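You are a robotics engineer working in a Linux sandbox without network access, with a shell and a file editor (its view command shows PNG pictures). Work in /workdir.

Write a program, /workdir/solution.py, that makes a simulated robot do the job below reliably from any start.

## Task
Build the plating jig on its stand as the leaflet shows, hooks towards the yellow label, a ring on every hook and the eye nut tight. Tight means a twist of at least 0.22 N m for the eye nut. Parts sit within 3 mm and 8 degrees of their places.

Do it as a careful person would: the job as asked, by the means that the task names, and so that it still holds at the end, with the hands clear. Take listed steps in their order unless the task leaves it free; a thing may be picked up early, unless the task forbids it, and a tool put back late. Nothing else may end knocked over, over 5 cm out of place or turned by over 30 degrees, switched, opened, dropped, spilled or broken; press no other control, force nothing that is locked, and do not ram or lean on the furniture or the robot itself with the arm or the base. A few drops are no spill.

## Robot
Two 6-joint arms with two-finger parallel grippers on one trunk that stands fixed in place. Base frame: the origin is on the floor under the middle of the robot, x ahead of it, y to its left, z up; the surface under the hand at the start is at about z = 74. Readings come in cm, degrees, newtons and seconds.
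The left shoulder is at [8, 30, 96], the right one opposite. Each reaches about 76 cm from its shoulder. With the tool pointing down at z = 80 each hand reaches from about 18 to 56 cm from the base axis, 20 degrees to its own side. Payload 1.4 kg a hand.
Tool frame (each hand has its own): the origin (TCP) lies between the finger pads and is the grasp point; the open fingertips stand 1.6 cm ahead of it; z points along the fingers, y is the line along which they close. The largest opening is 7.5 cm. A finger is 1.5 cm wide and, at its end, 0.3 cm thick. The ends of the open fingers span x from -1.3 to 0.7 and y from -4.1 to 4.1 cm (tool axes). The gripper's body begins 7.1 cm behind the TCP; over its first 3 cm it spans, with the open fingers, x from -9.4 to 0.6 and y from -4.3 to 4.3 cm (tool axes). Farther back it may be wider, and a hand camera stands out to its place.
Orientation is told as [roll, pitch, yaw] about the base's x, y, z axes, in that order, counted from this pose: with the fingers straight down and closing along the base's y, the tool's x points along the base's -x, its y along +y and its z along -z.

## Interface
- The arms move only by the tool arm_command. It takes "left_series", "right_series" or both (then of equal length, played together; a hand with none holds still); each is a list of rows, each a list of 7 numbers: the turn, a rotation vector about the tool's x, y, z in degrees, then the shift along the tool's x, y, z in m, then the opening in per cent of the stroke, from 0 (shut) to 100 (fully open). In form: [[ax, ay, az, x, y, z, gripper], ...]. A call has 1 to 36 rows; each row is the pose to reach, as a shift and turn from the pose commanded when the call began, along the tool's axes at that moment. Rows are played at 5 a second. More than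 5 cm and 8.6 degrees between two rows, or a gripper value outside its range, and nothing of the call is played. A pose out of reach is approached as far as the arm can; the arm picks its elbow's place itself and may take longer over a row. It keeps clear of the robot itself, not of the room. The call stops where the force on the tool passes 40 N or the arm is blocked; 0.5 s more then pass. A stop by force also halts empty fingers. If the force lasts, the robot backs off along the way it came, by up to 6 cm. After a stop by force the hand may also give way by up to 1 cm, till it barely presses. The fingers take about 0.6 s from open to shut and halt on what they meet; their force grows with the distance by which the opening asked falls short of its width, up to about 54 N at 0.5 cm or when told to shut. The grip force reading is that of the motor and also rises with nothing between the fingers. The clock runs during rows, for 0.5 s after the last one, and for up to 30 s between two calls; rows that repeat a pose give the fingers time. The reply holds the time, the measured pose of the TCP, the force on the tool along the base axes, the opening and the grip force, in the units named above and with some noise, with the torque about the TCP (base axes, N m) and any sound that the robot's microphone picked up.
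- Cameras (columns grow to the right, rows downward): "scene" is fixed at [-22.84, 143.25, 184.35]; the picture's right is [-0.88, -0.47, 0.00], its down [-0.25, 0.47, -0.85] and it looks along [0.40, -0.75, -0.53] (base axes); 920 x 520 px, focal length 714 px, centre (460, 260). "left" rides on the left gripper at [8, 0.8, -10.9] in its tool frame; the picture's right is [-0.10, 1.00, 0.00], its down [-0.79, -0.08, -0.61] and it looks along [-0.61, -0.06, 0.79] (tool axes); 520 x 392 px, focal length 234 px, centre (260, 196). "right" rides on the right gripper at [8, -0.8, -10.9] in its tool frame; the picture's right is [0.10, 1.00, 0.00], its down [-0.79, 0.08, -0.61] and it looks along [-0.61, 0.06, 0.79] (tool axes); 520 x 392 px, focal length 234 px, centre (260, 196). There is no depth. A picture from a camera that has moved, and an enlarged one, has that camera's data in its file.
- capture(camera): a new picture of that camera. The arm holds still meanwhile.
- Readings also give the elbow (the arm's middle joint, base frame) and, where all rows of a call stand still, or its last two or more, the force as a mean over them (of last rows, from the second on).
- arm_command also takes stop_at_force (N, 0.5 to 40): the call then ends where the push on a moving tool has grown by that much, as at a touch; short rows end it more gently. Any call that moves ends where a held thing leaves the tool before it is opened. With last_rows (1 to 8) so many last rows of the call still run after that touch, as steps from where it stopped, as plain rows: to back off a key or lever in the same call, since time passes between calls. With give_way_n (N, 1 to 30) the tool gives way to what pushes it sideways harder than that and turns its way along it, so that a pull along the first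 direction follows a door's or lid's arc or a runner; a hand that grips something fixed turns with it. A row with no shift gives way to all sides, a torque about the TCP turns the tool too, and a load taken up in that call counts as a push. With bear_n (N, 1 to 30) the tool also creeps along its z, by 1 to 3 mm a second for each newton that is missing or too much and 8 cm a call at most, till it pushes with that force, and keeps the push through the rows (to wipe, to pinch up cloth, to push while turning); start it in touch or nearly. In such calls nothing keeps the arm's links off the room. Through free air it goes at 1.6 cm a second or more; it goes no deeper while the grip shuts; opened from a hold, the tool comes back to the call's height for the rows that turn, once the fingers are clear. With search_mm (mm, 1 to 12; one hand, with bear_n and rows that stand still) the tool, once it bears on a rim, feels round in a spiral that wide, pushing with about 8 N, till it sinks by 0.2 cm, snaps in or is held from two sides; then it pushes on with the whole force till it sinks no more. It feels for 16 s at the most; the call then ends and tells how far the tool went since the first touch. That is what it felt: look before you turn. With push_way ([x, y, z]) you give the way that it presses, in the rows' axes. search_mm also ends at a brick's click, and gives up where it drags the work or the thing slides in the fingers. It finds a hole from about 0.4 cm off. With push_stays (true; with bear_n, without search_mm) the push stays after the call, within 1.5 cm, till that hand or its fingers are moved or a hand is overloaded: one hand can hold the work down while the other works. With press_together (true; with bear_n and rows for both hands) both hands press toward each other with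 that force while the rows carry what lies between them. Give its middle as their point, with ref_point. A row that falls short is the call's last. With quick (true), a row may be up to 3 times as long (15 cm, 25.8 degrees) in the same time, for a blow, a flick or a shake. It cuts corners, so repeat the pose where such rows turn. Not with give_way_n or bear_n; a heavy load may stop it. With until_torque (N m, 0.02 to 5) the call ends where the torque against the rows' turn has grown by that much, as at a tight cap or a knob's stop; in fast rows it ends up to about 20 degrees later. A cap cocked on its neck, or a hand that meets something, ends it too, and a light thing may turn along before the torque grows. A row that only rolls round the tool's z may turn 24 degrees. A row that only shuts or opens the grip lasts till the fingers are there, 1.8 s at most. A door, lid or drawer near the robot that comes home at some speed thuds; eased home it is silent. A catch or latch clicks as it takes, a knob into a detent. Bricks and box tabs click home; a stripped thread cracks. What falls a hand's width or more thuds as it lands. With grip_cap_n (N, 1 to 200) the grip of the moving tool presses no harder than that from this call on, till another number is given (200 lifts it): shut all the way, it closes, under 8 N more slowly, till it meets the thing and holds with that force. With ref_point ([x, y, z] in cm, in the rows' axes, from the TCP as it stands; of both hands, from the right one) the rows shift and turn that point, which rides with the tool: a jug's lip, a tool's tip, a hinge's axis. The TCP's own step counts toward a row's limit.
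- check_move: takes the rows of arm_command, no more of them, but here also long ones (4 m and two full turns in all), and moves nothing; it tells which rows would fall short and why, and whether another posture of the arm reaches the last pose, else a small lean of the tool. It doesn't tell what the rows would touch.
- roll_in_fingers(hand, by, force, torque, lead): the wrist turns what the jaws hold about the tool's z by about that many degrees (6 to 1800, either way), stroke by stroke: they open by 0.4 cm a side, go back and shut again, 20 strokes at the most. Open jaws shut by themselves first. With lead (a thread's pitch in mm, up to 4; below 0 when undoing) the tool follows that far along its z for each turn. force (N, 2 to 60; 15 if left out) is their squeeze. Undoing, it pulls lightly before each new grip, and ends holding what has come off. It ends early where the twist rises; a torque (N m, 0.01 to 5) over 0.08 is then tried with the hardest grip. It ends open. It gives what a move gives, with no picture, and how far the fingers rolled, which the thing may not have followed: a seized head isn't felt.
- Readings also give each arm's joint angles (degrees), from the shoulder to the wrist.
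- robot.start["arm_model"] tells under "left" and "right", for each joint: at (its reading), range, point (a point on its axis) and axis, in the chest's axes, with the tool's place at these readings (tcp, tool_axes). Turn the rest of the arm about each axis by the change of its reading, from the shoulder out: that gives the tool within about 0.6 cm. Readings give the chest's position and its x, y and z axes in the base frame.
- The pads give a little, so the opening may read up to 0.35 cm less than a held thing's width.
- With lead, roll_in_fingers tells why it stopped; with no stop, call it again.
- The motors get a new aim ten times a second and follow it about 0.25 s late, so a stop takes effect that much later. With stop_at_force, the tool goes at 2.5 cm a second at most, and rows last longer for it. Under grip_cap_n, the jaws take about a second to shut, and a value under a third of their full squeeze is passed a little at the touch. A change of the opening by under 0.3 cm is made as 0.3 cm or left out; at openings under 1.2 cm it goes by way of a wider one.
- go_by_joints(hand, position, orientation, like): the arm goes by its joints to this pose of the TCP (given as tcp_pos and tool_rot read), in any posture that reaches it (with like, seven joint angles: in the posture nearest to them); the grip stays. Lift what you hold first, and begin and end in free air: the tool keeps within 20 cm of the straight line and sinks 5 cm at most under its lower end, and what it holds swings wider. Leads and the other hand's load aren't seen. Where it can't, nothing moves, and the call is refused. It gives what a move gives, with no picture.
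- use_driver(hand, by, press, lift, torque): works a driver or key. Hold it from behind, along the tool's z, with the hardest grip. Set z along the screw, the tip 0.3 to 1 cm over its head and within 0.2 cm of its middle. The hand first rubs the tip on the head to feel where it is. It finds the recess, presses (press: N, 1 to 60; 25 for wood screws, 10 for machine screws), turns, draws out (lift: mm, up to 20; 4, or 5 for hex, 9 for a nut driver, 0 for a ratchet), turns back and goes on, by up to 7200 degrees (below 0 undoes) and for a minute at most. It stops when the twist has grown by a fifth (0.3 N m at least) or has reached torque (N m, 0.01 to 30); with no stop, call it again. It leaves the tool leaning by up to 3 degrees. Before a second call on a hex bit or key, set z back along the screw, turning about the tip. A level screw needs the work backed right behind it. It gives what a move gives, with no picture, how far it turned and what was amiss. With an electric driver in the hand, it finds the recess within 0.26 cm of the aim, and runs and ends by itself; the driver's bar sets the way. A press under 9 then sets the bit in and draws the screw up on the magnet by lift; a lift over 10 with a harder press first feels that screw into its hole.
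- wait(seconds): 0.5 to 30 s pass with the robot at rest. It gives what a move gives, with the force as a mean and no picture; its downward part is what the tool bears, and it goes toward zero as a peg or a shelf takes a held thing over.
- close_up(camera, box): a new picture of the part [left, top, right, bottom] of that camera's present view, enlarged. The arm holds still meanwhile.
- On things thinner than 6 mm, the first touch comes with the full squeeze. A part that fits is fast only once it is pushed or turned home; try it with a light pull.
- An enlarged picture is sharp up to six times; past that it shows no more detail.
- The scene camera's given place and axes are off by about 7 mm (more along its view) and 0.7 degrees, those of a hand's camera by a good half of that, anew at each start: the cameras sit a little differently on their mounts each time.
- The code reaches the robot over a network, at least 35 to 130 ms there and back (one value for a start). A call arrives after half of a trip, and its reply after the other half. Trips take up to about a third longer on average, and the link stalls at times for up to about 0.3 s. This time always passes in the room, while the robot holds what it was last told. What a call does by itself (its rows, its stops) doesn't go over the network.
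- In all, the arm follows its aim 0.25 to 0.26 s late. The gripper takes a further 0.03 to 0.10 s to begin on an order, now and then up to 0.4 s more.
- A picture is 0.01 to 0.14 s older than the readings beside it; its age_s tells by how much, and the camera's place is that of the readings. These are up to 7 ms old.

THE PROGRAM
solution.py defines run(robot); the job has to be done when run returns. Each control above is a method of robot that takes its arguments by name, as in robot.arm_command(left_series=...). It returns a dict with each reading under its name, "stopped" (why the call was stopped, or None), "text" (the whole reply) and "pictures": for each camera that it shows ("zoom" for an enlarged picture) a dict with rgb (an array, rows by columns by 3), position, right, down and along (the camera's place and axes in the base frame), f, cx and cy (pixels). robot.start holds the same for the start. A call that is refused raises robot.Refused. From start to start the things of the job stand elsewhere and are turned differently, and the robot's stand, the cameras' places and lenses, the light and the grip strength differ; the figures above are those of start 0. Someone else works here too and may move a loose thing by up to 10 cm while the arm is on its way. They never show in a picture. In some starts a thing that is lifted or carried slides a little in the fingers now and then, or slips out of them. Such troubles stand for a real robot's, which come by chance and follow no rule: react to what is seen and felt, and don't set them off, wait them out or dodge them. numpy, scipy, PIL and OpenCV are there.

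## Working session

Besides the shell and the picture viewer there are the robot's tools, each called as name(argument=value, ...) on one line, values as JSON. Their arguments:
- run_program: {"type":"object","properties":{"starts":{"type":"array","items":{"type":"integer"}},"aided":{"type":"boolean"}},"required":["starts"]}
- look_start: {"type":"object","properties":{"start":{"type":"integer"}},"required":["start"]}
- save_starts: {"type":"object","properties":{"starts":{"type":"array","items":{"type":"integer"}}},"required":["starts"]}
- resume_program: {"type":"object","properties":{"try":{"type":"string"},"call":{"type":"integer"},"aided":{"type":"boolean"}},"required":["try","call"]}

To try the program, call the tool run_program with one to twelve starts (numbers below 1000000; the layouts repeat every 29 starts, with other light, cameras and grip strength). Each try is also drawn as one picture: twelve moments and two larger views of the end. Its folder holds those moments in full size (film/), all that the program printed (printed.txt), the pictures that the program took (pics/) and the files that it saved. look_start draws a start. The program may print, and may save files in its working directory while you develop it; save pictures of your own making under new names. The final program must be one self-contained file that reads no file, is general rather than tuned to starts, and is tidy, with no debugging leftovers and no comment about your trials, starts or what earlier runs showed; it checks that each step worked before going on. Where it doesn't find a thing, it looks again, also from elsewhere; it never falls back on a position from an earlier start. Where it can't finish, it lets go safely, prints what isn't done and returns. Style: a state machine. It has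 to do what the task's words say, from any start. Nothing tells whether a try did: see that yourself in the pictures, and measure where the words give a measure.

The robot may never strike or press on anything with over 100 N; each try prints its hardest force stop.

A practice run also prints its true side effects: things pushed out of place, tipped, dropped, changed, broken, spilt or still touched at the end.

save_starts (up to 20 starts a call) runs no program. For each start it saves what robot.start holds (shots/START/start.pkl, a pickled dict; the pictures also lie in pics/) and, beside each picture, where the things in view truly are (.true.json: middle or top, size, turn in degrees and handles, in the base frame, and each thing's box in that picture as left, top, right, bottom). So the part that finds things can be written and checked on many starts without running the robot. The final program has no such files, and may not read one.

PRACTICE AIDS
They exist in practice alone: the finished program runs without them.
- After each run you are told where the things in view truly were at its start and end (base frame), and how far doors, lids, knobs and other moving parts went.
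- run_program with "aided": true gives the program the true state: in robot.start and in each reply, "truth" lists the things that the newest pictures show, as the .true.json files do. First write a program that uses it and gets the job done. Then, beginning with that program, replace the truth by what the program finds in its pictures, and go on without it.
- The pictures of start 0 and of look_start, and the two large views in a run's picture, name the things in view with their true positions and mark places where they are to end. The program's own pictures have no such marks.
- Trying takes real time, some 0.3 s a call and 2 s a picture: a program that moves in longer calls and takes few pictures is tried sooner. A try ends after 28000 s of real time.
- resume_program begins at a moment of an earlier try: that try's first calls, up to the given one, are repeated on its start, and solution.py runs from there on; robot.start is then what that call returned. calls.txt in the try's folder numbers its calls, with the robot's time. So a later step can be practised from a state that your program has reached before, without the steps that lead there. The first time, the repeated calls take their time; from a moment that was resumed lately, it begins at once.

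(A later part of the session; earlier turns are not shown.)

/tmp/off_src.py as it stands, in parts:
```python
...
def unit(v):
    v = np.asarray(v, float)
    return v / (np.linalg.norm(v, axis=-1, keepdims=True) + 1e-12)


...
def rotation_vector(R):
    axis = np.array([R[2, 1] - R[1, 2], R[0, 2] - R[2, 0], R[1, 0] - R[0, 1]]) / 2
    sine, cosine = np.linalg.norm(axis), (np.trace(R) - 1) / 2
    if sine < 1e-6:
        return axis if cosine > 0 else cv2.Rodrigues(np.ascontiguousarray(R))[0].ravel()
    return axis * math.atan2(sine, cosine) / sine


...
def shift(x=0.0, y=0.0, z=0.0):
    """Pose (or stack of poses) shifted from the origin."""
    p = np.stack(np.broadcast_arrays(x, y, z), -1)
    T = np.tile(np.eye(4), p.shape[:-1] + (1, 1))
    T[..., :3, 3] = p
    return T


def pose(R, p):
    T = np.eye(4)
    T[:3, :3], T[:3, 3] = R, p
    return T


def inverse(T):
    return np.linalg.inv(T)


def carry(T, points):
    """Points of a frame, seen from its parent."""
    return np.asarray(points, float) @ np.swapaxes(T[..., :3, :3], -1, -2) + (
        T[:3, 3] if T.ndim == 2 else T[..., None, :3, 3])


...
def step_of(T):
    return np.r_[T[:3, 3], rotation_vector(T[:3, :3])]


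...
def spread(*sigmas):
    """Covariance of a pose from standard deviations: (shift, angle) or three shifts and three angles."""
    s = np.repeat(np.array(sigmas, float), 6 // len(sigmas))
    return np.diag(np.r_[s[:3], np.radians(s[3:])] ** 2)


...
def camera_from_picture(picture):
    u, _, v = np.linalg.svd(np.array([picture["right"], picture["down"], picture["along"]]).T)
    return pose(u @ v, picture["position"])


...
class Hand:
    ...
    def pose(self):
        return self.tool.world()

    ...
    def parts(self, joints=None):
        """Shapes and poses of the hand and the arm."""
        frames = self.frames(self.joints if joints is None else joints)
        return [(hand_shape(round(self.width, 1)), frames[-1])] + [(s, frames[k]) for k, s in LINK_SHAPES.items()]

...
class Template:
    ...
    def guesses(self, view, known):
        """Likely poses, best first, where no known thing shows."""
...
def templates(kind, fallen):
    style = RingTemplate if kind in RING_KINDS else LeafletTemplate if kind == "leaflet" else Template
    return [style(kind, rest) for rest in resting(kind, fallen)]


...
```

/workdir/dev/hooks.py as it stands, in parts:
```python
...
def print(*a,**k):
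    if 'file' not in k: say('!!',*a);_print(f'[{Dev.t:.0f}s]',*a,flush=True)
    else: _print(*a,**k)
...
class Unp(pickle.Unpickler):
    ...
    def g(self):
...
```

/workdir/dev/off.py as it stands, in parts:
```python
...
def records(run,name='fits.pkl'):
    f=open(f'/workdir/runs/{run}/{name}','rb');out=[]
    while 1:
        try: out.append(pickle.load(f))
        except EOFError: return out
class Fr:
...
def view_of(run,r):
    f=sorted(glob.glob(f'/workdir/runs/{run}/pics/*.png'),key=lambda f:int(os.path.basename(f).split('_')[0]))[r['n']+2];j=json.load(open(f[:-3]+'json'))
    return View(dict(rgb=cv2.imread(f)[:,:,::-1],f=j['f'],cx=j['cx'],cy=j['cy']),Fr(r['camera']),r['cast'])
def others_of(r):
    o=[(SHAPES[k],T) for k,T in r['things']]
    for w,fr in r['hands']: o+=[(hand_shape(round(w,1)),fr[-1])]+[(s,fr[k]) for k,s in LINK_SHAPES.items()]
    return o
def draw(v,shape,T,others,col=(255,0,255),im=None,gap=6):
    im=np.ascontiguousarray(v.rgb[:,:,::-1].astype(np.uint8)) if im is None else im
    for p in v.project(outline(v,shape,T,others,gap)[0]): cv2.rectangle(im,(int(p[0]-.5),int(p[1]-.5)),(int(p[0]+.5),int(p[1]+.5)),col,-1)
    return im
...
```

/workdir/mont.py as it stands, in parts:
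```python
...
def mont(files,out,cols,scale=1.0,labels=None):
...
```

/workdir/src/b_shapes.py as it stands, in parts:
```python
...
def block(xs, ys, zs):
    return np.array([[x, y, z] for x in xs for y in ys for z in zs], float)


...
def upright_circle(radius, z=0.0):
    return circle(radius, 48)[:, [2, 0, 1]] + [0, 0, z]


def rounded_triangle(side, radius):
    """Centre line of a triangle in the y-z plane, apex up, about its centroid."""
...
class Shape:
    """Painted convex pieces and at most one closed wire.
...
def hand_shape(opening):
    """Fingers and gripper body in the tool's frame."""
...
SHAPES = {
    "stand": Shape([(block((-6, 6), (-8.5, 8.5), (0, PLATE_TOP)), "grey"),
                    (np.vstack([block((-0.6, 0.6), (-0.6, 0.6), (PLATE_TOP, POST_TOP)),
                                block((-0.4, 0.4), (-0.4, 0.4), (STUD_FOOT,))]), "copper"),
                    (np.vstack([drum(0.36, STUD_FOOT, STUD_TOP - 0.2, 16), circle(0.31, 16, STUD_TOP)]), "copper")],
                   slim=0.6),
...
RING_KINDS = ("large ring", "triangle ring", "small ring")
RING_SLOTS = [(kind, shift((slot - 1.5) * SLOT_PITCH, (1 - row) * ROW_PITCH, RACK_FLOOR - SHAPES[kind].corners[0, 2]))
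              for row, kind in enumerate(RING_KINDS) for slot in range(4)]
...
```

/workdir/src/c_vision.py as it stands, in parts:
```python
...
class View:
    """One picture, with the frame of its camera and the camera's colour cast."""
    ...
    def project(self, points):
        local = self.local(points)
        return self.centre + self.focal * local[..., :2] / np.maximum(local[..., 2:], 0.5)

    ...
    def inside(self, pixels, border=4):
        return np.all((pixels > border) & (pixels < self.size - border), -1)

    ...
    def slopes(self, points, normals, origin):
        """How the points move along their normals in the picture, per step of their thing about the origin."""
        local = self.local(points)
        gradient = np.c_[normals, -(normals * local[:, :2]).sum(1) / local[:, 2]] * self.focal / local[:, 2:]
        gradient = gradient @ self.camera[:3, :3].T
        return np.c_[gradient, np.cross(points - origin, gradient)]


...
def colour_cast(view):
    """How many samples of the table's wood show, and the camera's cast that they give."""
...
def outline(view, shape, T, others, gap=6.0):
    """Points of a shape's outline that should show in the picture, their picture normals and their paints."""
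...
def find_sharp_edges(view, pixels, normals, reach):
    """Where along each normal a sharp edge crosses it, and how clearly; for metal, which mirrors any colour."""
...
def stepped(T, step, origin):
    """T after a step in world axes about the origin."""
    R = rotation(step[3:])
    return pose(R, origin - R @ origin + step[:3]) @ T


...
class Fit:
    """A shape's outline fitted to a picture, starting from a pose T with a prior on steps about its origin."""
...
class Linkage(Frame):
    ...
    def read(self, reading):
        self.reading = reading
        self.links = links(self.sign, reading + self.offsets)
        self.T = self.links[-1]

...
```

View /workdir/v/a.png

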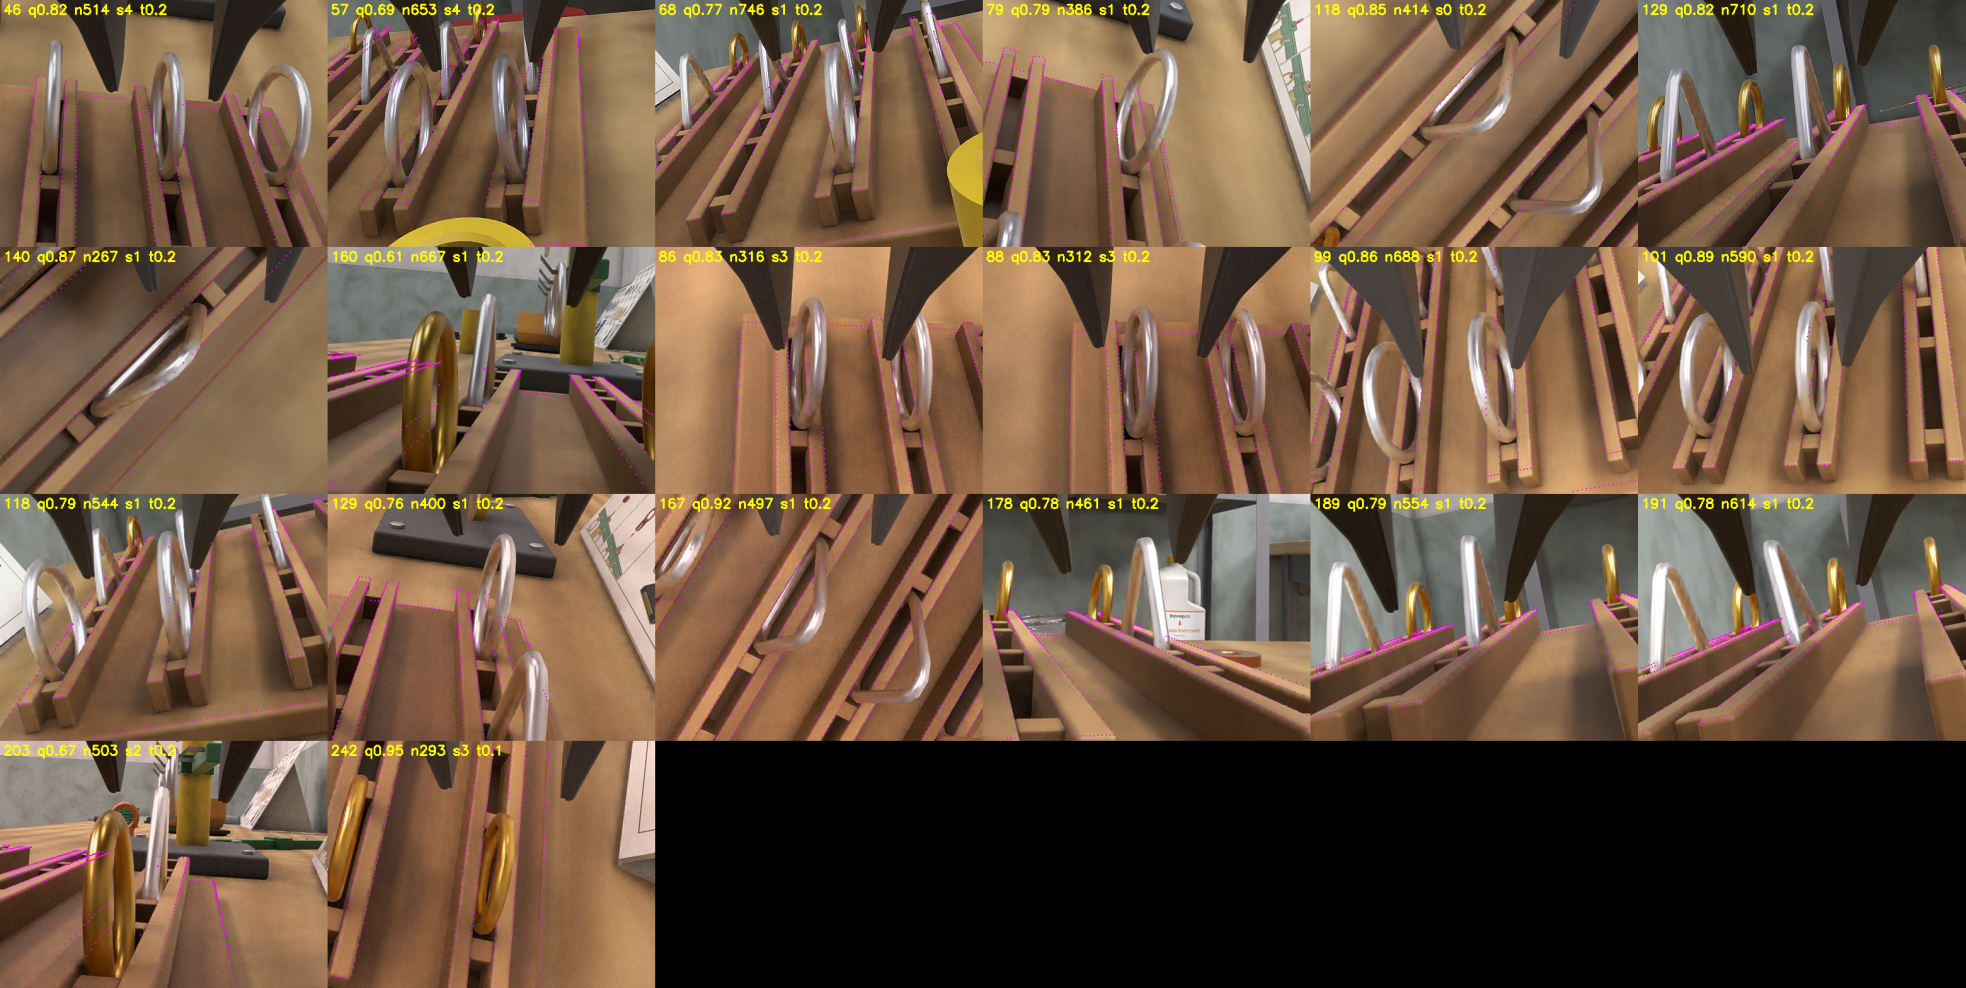

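```bash
cd /workdir; cat > /tmp/r3.py <<'E'
exec(open('/workdir/dev/off.py').read())
# collect (wide, zooms) groups from surveys
out=[]
for run in sorted(glob.glob('/workdir/runs/01[7-9]_*')+glob.glob('/workdir/runs/020_*')):
    log=open(run+'/log.txt').read().split('== choose')[0]
    import re
    n=max(map(int,re.findall(r' p(\d+) ',log)))+6
    fs=sorted(glob.glob(run+'/pics/*.png'),key=lambda f:int(os.path.basename(f).split('_')[0]))[3:n+3]
    wide=None
    for f in fs:
        j=json.load(open(f[:-3]+'json'))
        pic=dict(j,rgb=cv2.imread(f)[:,:,::-1]);pic['position']=j.get('position',j.get('pos'))
        v=View(pic,Fr(camera_from_picture(pic)),np.zeros(3))
        if 'zoom' not in f: wide=v;wide.f=f;wide.gs=None;continue
        if not 380<j['f']<900 or wide is None: continue
        if wide.gs is None:
            wide.cast=colour_cast(wide)[1];wide.gs=templates('rack',False)[0].guesses(wide,[])[:5];wide.used=0
        if wide.gs and not wide.used:
            p=v.project(carry(wide.gs[0],SHAPES['rack'].corners))
            if v.inside(p,-30).mean()>0.8: wide.used=1;out.append((f,wide.f,wide.cast,wide.gs))
pickle.dump(out,open('/tmp/racks.pkl','wb'));print(len(out))
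E
python /tmp/r3.py; cat > /tmp/r4.py <<'E'
exec(open('/workdir/dev/off.py').read())
def load(f,cast):
    j=json.load(open(f[:-3]+'json'));pic=dict(j,rgb=cv2.imread(f)[:,:,::-1]);v=View(pic,Fr(camera_from_picture(pic)),cast)
    side=1 if pic['position'][1]>0 else -1
    return v
ims=[];labs=[];keep=[]
for f,w,cast,gs in pickle.load(open('/tmp/racks.pkl','rb')):
    v=load(f,cast);sh=SHAPES['rack'];sg=1 if 'left' in w else -1
    tool=v.camera@inverse(pose(np.array([[-.1*sg,1,0],[-.79,-.08*sg,-.61],[-.61,-.06*sg,.79]]).T,(8,.8*sg,-10.9)))
    o=[(hand_shape(7.5),tool)]
    T=gs[0];r=unit(T[:3,3]-v.eye);P=spread(.5,.5,.1,1.5,1.5,2.5);P[:3,:3]+=np.outer(r,r)*1.5**2
    f0=Fit(v,sh,T,o+[(SHAPES[k],T@S) for k,S in RING_SLOTS],P)
    fs=[f0]+[Fit(v,sh,f0.pose@shift(d),o+[(SHAPES[k],f0.pose@shift(d)@S) for k,S in RING_SLOTS],spread(.3,.3,.3,1,1,1)) for d in(-4.2,4.2)]
    b=max(fs,key=lambda f:f.quality);keep.append((f,cast,b.pose,o,b.quality))
    ims.append(draw(v,sh,b.pose,o)[::-1,::-1].copy());labs.append(f.split('/')[3][4:]+' '+' '.join(f'{x.quality:.2f}' for x in fs)+f' s{f0.surprise:.0f}')
pickle.dump([(a,b,c,d[0][1],e) for a,b,c,d,e in keep],open('/tmp/racks2.pkl','wb'))
print('\n'.join(labs))
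mont(ims[:30],'/workdir/v/a.png',6,0.63,labs)
E
python /tmp/r4.py
```

```text
13
start20 0.82 0.61 0.66 s2
start20 0.71 0.64 0.59 s5
start23 0.18 0.14 0.21 s3
start100 0.84 0.58 0.65 s1
start87 0.73 0.59 0.64 s2
start87 0.13 0.08 0.12 s3
start87 0.81 0.64 0.63 s4
start88 0.73 0.60 0.66 s2
start88 0.74 0.62 0.63 s2
start88 0.75 0.59 0.64 s2
start88 0.74 0.60 0.60 s3
start88 0.76 0.69 0.62 s1
start88 0.29 0.49 0.19 s7
```

View /workdir/v/a.png

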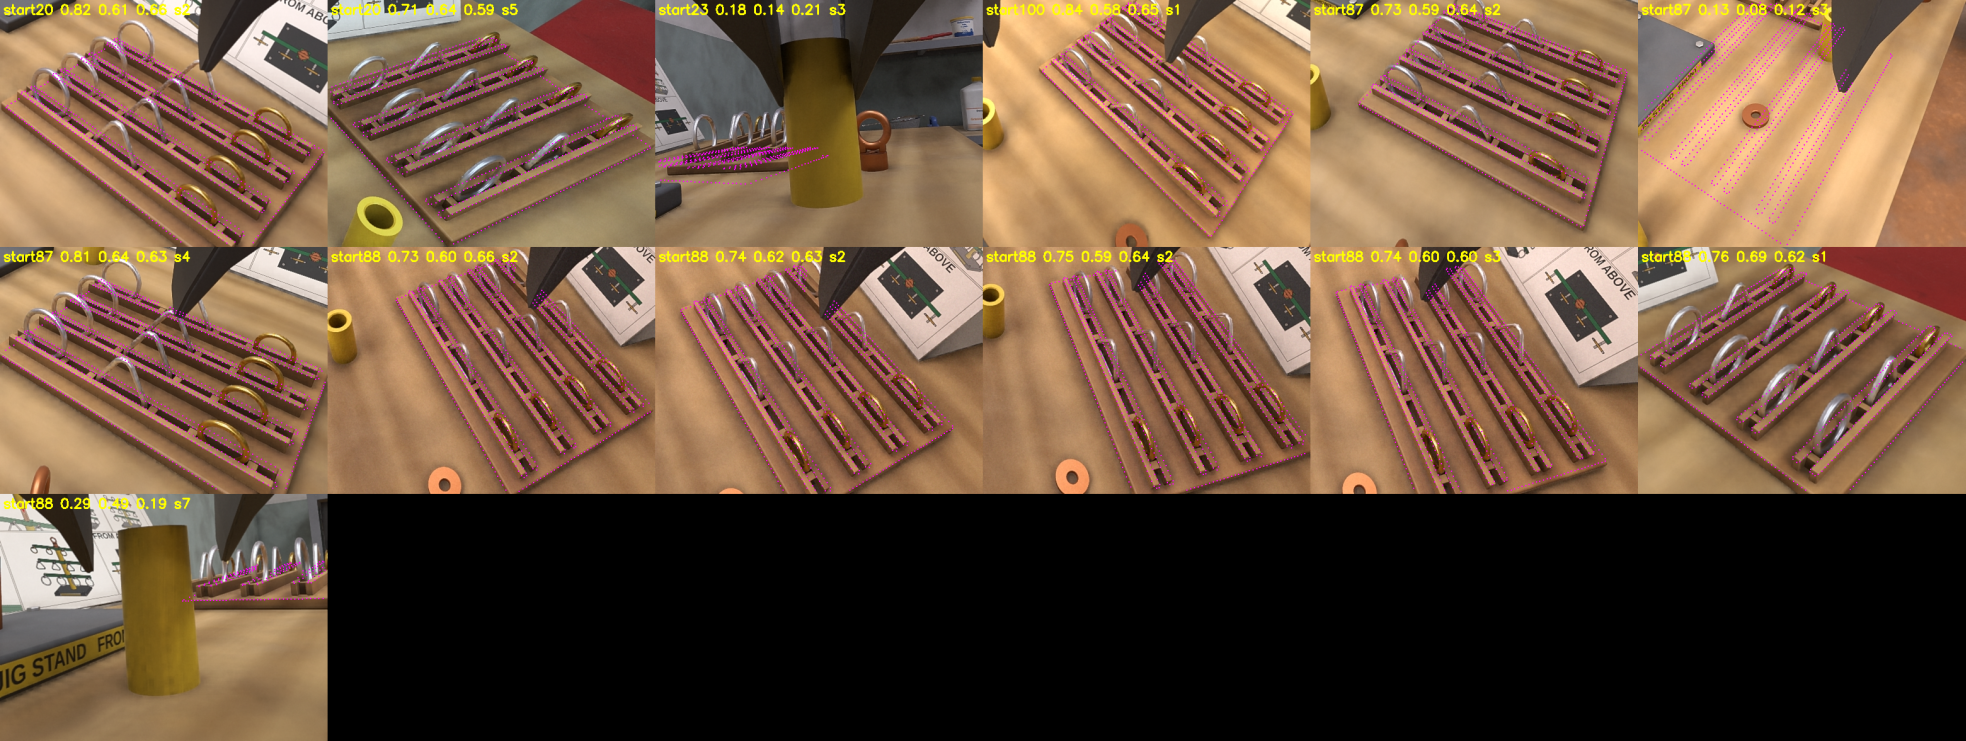

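```bash
cd /workdir; cat > /tmp/r5.py <<'E'
exec(open('/workdir/dev/off.py').read())
def load(f,cast):
    j=json.load(open(f[:-3]+'json'));pic=dict(j,rgb=cv2.imread(f)[:,:,::-1]);return View(pic,Fr(camera_from_picture(pic)),cast)
D=[[load(f,c),T,[(hand_shape(7.5),tool)]] for f,c,T,tool,q in pickle.load(open('/tmp/racks2.pkl','rb')) if q>0.7]
for d in D: d[2]+=[(SHAPES[k],d[1]@S) for k,S in RING_SLOTS]
def mk(p):
    bx,by,fl,a,b,L,top=p
    pieces=[(block((-bx,bx),(-by,by),(0,fl)),'wood')]
    for slot in (np.arange(4)-1.5)*4.2: pieces+=[(block((slot+s*a,slot+s*b),(-L,L),(fl,top)),'wood') for s in(1,-1)]
    return Shape(pieces,slim=.2,rough=.04)
p=np.array([8.6,11.9,.9,.35,.85,11.4,2.1])
for it in range(5):
    sh=mk(p);A=[];B=[]
    for k,d in enumerate(D):
        v,T,o=d;T=d[1]=Fit(v,sh,T,o,spread(.1,.2)).pose
        pts,nr,_=outline(v,sh,T,o,3);off,sc=find_sharp_edges(v,v.project(pts),nr,6 if it<2 else 3);J=v.slopes(pts,nr,T[:3,3]);loc=carry(inverse(T),pts);g=J[:,:3]@T[:3,:3]
        board=loc[:,2]<p[2]+.01;sx=np.abs(np.abs(loc[:,0])-p[0])<1e-3;sy=np.abs(np.abs(loc[:,1])-p[1])<1e-3
        rel=loc[:,0]-(np.floor(loc[:,0]/4.2)+.5)*4.2;ia=~board&(np.abs(np.abs(rel)-p[3])<1e-3);ib=~board&(np.abs(np.abs(rel)-p[4])<1e-3);il=~board&(np.abs(np.abs(loc[:,1])-p[5])<1e-3)
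        P=np.c_[board*sx*g[:,0]*np.sign(loc[:,0]),board*sy*g[:,1]*np.sign(loc[:,1]),board*g[:,2],ia*g[:,0]*np.sign(rel),ib*g[:,0]*np.sign(rel),il*g[:,1]*np.sign(loc[:,1])]
        Z=np.zeros((len(pts),6*len(D)));Z[:,6*k:6*k+6]=J;w=(sc>.3)/np.sqrt(1+(off/(3 if it<2 else 1.5))**2)
        A.append(np.c_[P,Z]*w[:,None]);B.append(off*w)
    x=np.linalg.lstsq(np.vstack(A),np.concatenate(B),rcond=None)[0];p[:6]+=x[:6];print(p.round(3),np.std(np.concatenate(B)))
    for k,d in enumerate(D): d[1]=stepped(d[1],x[6+6*k:12+6*k],d[1][:3,3])
sh=mk(p);print([round(Fit(v,sh,T,o,spread(.1,.2)).quality,2) for v,T,o in D])
res={}
for v,T,o in D:
    for i,(k,S) in enumerate(RING_SLOTS):
        f=Fit(v,SHAPES[k],T@S,[x for j,x in enumerate(o) if j!=i+1]+[(sh,T)],spread(.15,.2,.2,2,5,2))
        res.setdefault(k,[]).append(np.r_[step_of(inverse(T@S)@f.pose)*[1,1,1,57,57,57],f.quality])
for k,r in res.items(): r=np.array(r);print(k,np.median(r,0),np.std(r,0))
E
python /tmp/r5.py
```

```text
[ 8.49 11.98  0.92  0.33  0.84 11.34  2.1 ] 0.8999550098867946
[ 8.47 11.98  0.94  0.32  0.84 11.26  2.1 ] 0.7289472479103313
[ 8.47 11.97  0.94  0.32  0.84 11.21  2.1 ] 0.33670664567066616
[ 8.47 11.97  0.94  0.32  0.84 11.2   2.1 ] 0.3290860766693658
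[ 8.47 11.97  0.94  0.32  0.84 11.2   2.1 ] 0.3287479986617703
[np.float64(0.82), np.float64(0.79), np.float64(0.86), np.float64(0.85), np.float64(0.78), np.float64(0.87), np.float64(0.87), np.float64(0.88), np.float64(0.86), np.float64(0.89)]
large ring [ 0.   -0.02  0.02 -0.02 -0.09 -0.25  0.6 ] [0.11 0.14 0.11 0.08 4.25 1.2  0.08]
triangle ring [ 0.02 -0.03  0.03  0.44  1.1   0.46  0.64] [0.06 0.07 0.06 0.74 1.51 0.98 0.07]
small ring [-0.11 -0.04 -0.16 -0.   -1.57 -0.73  0.6 ] [0.08 0.08 0.1  0.21 4.48 1.21 0.09]
```

```bash
cd /workdir; cat > /tmp/wn.py <<'E'
import json,glob,numpy as np
out={}
for f in sorted(glob.glob('shots/*/pics/*.true.json')):
    for t in json.load(open(f))['things']:
        if 'ring' in t['name']: out.setdefault(t['name'],[]).append(t['size']+[t['centre'][2]]+t['foot_top_z']+[t['tilt']])
for k,v in out.items(): print(k,len(v),np.mean(v,0).round(3),np.std(v,0).round(2))
E
python /tmp/wn.py; cat > /tmp/r6.py <<'E'
exec(open('/workdir/dev/off.py').read())
# wire radius / thickness from close, well-fitted pictures
for kind in RING_KINDS[::2]:
  X=[]
  for run in('020_start107','020_start88'):
    for r in records(run):
        if r['kind']!=kind: continue
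        v=view_of(run,r);sh=SHAPES[kind];o=others_of(r);T=r['T'];B=np.kron(np.eye(2),T[:3,:3])
        if abs(unit(T[:3,3]-v.eye)@T[:3,0])<.4: continue
        f=Fit(v,sh,T,o,r['prior']+B@r['slack']@B.T)
        if f.quality<.65: continue
        pts,nr,_=outline(v,sh,f.pose,o,3);off,sc=find_sharp_edges(v,v.project(pts),nr,4);J=v.slopes(pts,nr,f.pose[:3,3])
        loc=carry(inverse(f.pose),pts);rad=unit(loc*[0,1,1])@f.pose[:3,:3].T;w=(sc>.3)/np.sqrt(1+(off/1.5)**2)
        z=unit(T[:3,3]-v.eye);a=unit(np.cross(z,[0,0,1]));b=np.cross(z,a)
        A=np.c_[np.linalg.norm(J[:,:3],axis=1),(J[:,:3]*rad).sum(1),J[:,:3]@a,J[:,:3]@b,J[:,3:]]
        x=np.linalg.lstsq(A*w[:,None],off*w,rcond=1e-4)[0];X.append([x[0],x[1],f.quality,f.step[:3]@z])
  print(kind,len(X),np.median(X,0).round(3)*[10,10,1,1],np.std(X,0).round(3))
E
python /tmp/r6.py
```

```text
large ring 408 [ 4.9  0.5  4.9 77.4 74.9 79.8  4. ] [0. 0. 0. 0. 0. 0. 0.]
triangle ring 408 [ 4.8  0.4  4.3 77.1 74.9 79.3  1. ] [0. 0. 0. 0. 0. 0. 0.]
small ring 213 [ 3.5  0.4  3.5 76.7 74.9 78.5  5. ] [0. 0. 0. 0. 0. 0. 0.]
large ring 27 [ 0.03 -0.18  0.78  0.35] [0.   0.01 0.07 0.19]
small ring 13 [-0.02 -0.22  0.9   0.42] [0.   0.01 0.08 0.15]
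```

```bash
cd /workdir; cat > /tmp/e1.py <<'E'
import sys;sys.path.insert(0,'/workdir/dev');from ed import sub
sub('b_shapes','4.2, 7.8, 0.9, 2.1','4.2, 7.8, 0.94, 2.1')
sub('b_shapes','block((-8.6, 8.6), (-11.9, 11.9)','block((-8.47, 8.47), (-11.97, 11.97)')
sub('b_shapes','(slot + side * 0.35, slot + side * 0.85), (-11.4, 11.4)','(slot + side * 0.32, slot + side * 0.84), (-11.2, 11.2)')
sub('b_shapes','upright_circle(2.2), 0.245','upright_circle(2.15), 0.245')
sub('b_shapes','upright_circle(1.55), 0.21','upright_circle(1.5), 0.2')
E
python /tmp/e1.py; cat > /tmp/r7.py <<'E'
exec(open('/workdir/dev/off.py').read())
X={}
for run in('020_start107','020_start88','020_start87'):
    for r in records(run):
        kind=r['kind']
        if len(X.get((kind,r['held']),[]))>24: continue
        v=view_of(run,r);sh=SHAPES[kind];o=others_of(r);T=r['T'];B=np.kron(np.eye(2),T[:3,:3])
        if kind in RING_KINDS and abs(unit(T[:3,3]-v.eye)@T[:3,0])<.4: continue
        z=unit(T[:3,3]-v.eye);P=r['prior']+.3*B@r['slack']@B.T;P[:3,:3]+=np.outer(z,z)
        f=Fit(v,sh,T,o,P)
        if f.quality>.65 and f.count>50: X.setdefault((kind,r['held']),[]).append([f.step[:3]@z,100*f.step[:3]@z/np.linalg.norm(T[:3,3]-v.eye),f.quality])
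for k,x in sorted(X.items()): print(k,len(x),np.median(x,0),np.std(x,0))
E
python /tmp/r7.py
```

```text
('bar', False) 25 [-0.12 -0.44  0.8 ] [0.26 0.93 0.07]
('bar', True) 25 [-0.18 -0.67  0.83] [0.5  2.6  0.08]
('large ring', False) 12 [-0.14 -0.42  0.87] [0.19 0.66 0.05]
('large ring', True) 15 [-0.09 -0.26  0.73] [0.26 0.83 0.04]
('nut', False) 9 [0.12 0.85 0.79] [0.31 2.12 0.06]
('nut', True) 6 [0.   0.02 0.72] [0.2  0.77 0.01]
('small ring', False) 4 [-0.15 -0.52  0.94] [0.14 0.46 0.05]
('small ring', True) 9 [0.25 0.84 0.86] [0.34 1.16 0.06]
('stand', False) 25 [0.15 0.42 0.84] [0.31 0.91 0.09]
('triangle ring', False) 18 [0.47 1.89 0.77] [0.46 1.62 0.05]
('triangle ring', True) 22 [0.54 1.89 0.76] [0.61 2.04 0.05]
('tube', False) 21 [0.02 0.15 0.98] [0.18 1.   0.04]
('tube', True) 25 [-0.07 -0.43  0.98] [0.23 0.66 0.03]
('washer', False) 5 [0.01 0.07 1.  ] [0.04 0.25 0.14]
('washer', True) 5 [-0.02 -0.15  0.93] [0.03 0.24 0.09]
```

```bash
cd /workdir; cat > /tmp/e1.py <<'E'
import sys;sys.path.insert(0,'/workdir/dev');from ed import sub
sub('b_shapes','upright_circle(2.15), 0.245','upright_circle(2.16), 0.245')
sub('b_shapes','rounded_triangle(3.06, 0.66), 0.21','rounded_triangle(3.0, 0.65), 0.205')
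E
python /tmp/e1.py; cat > /tmp/r8.py <<'E'
exec(open('/workdir/dev/off.py').read())
ims=[];labs=[]
for run in('020_start87','020_start88','020_start107'):
    k=0
    for r in records(run):
        if r['kind']!='bar' or not r['held'] or r['T'][2,3]<95: continue
        k+=1
        if k>6: break
        v=view_of(run,r);sh=SHAPES['bar'];o=others_of(r);T=r['T'];B=np.kron(np.eye(2),T[:3,:3])
        f=Fit(v,sh,T,o,r['prior']+.5*B@r['slack']@B.T);sg=np.sqrt(np.diag(np.linalg.inv(f.information+1e-3*np.eye(6))))
        ims.append(draw(v,sh,f.pose,o)[::-1,::-1].copy());labs.append(f"{r['n']} q{f.quality:.2f} p{np.degrees(rotation_vector(T[:3,:3]))[1]:.1f}>{np.degrees(rotation_vector(f.pose[:3,:3]))[1]:.1f} sg{np.degrees(sg[4]):.1f}")
mont(ims[:18],'/workdir/v/a.png',4,0.95,labs)
E
python /tmp/r8.py
```

```text
(no output)
```

View /workdir/v/a.png

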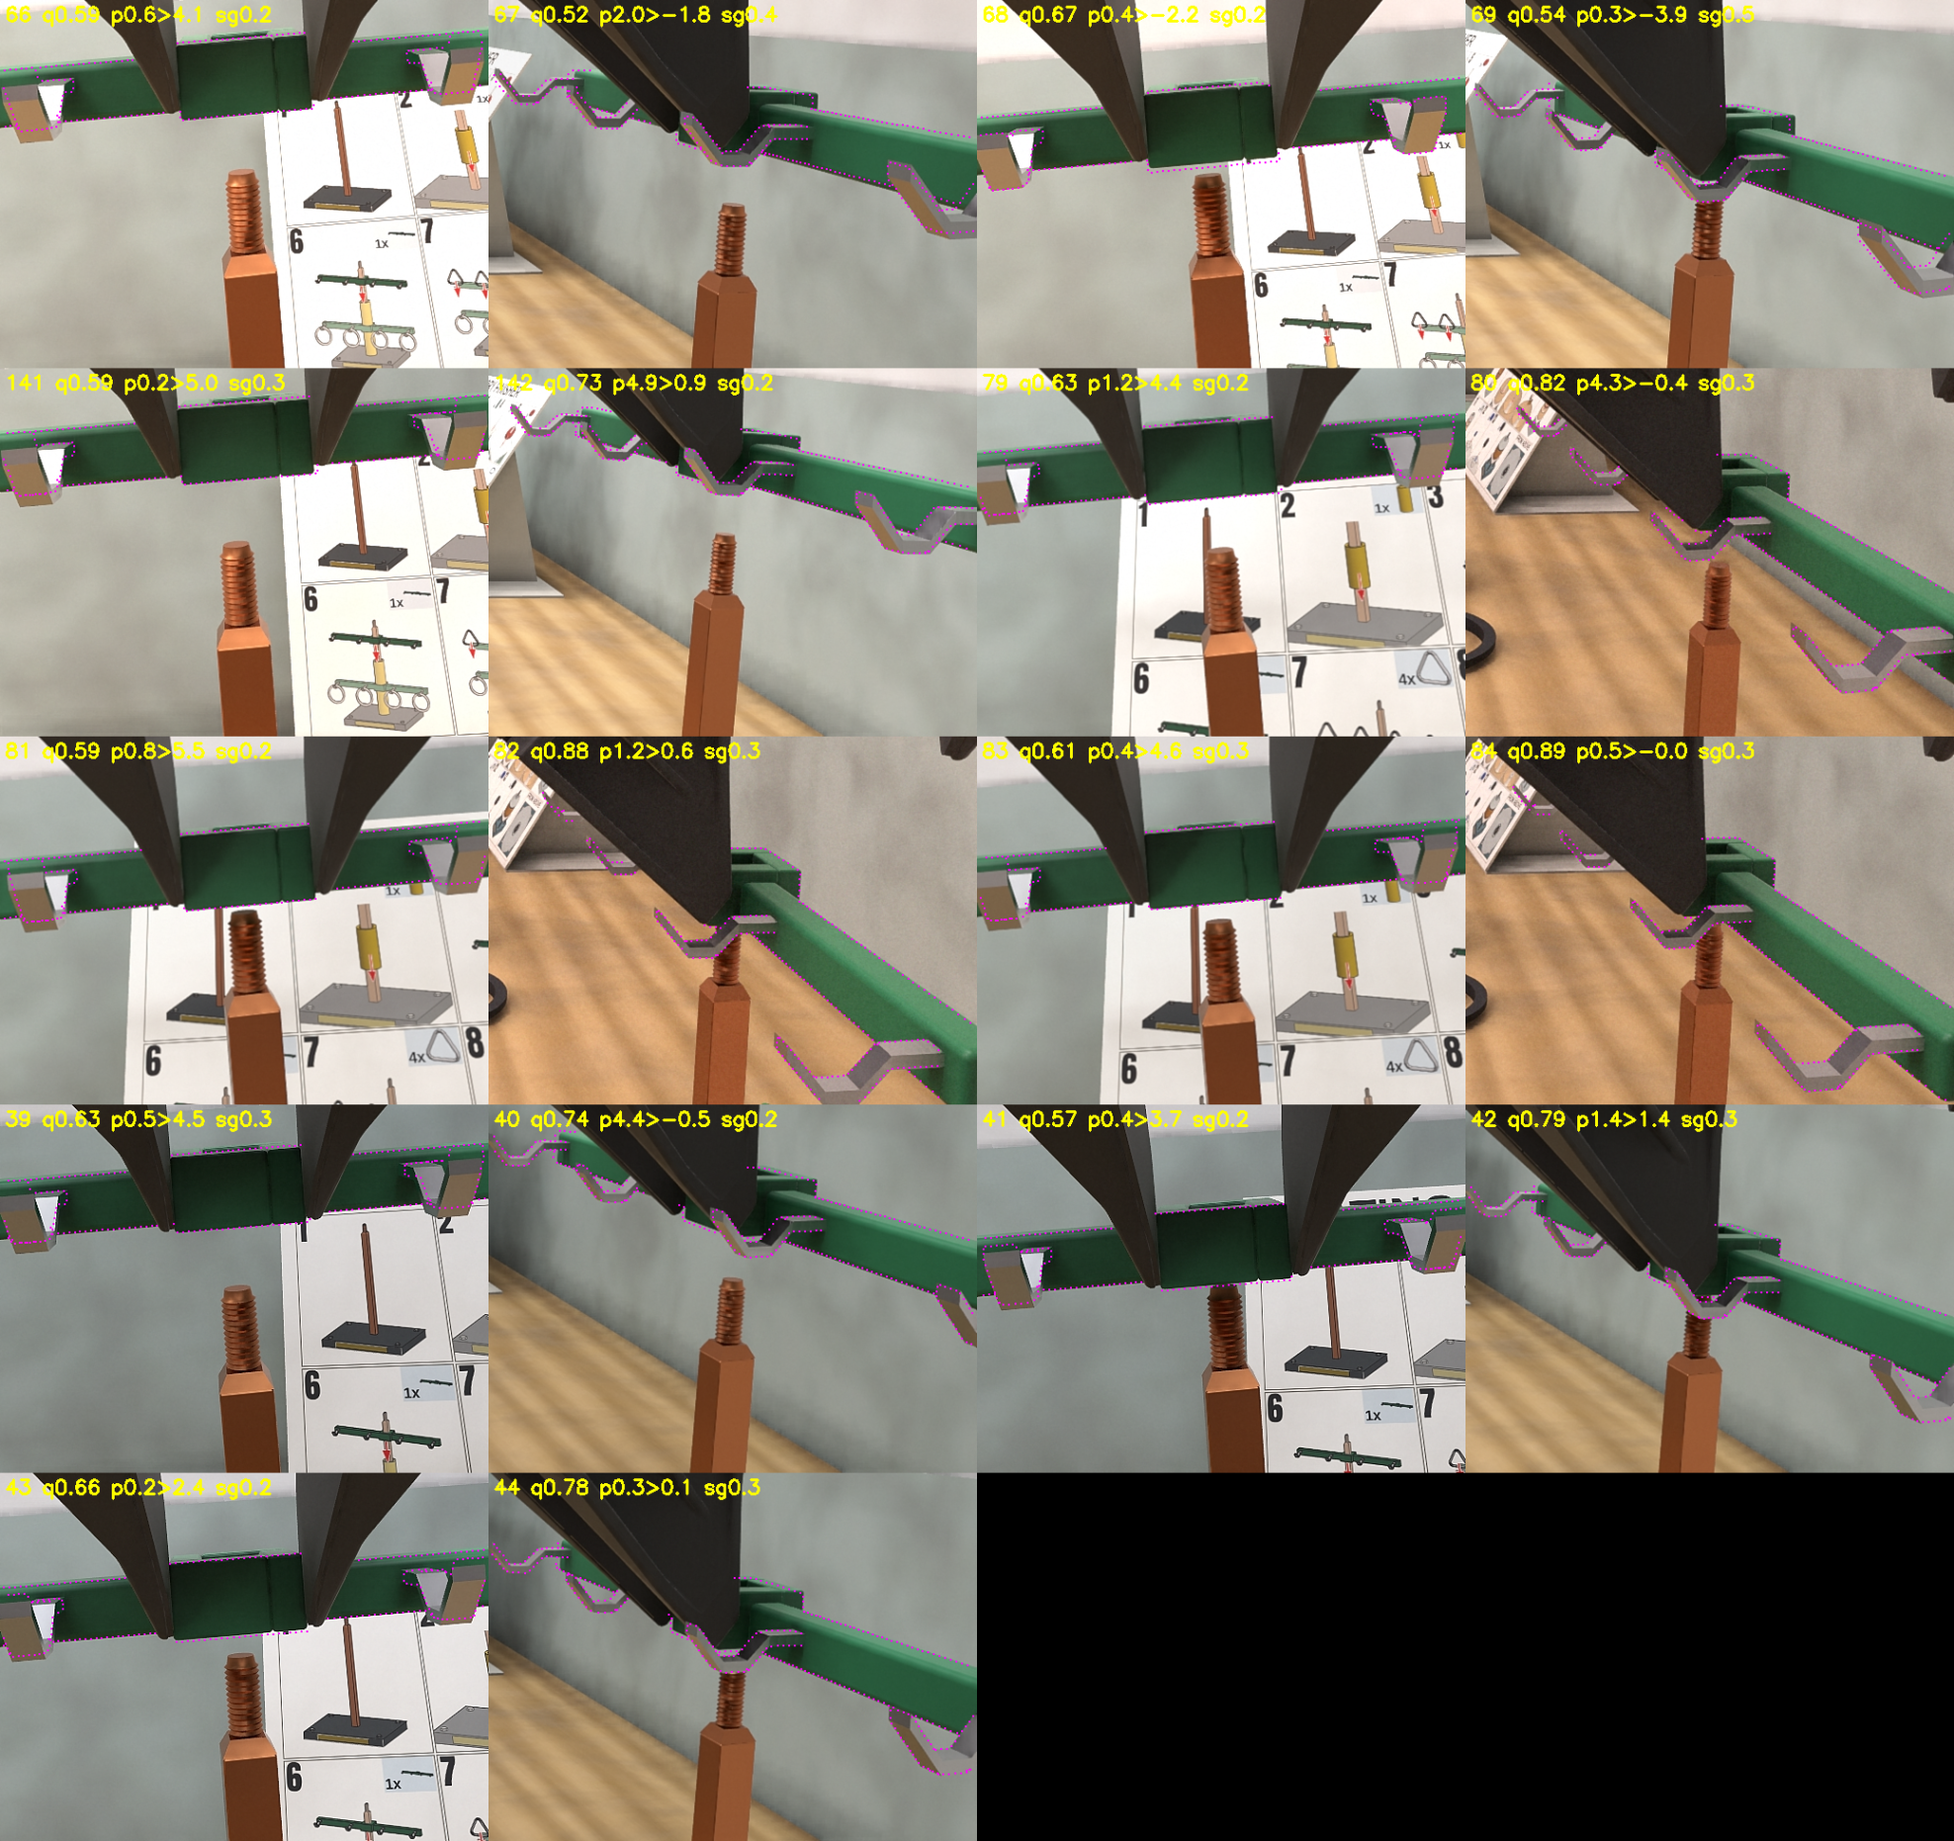

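```bash
cd /workdir; cat > /tmp/e1.py <<'E'
import sys;sys.path.insert(0,'/workdir/dev');from ed import sub
sub('b_shapes','''        """The outline as seen from the eye: its segments, their outward directions and their parts."""
        facing = self.faces[..., :3] @ eye + self.faces[..., 3] > 0
''','''        """The outline as seen from the eye: its segments, their outward directions and their parts.

        Glossy green shows no colour at a grazing angle; wood is told by the edges of its top.
        """
        grazing = 0.14 * (self.paints[self.owner] == "green") * np.linalg.norm(eye - self.ends.mean(1), axis=1)
        facing = self.faces[..., :3] @ eye + self.faces[..., 3] > grazing[:, None] * (self.faces[..., 2] > 0.9)
''')
sub('c_vision','''            hits[np.arange(count), owner] = np.inf
''','''            hits[np.arange(count), owner] = np.inf
            hits[count + np.flatnonzero(owner < len(shape.pieces)), owner[owner < len(shape.pieces)]] = np.inf
''')
sub('c_vision','''        for reach in (5, 3, 2) if shape.pieces else (3, 3, 2):''','''        for reach in (5, 4, 3, 2) if shape.pieces else (3, 3, 2):''')
E
python /tmp/e1.py; python /tmp/r8.py
```

```text
(no output)
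```

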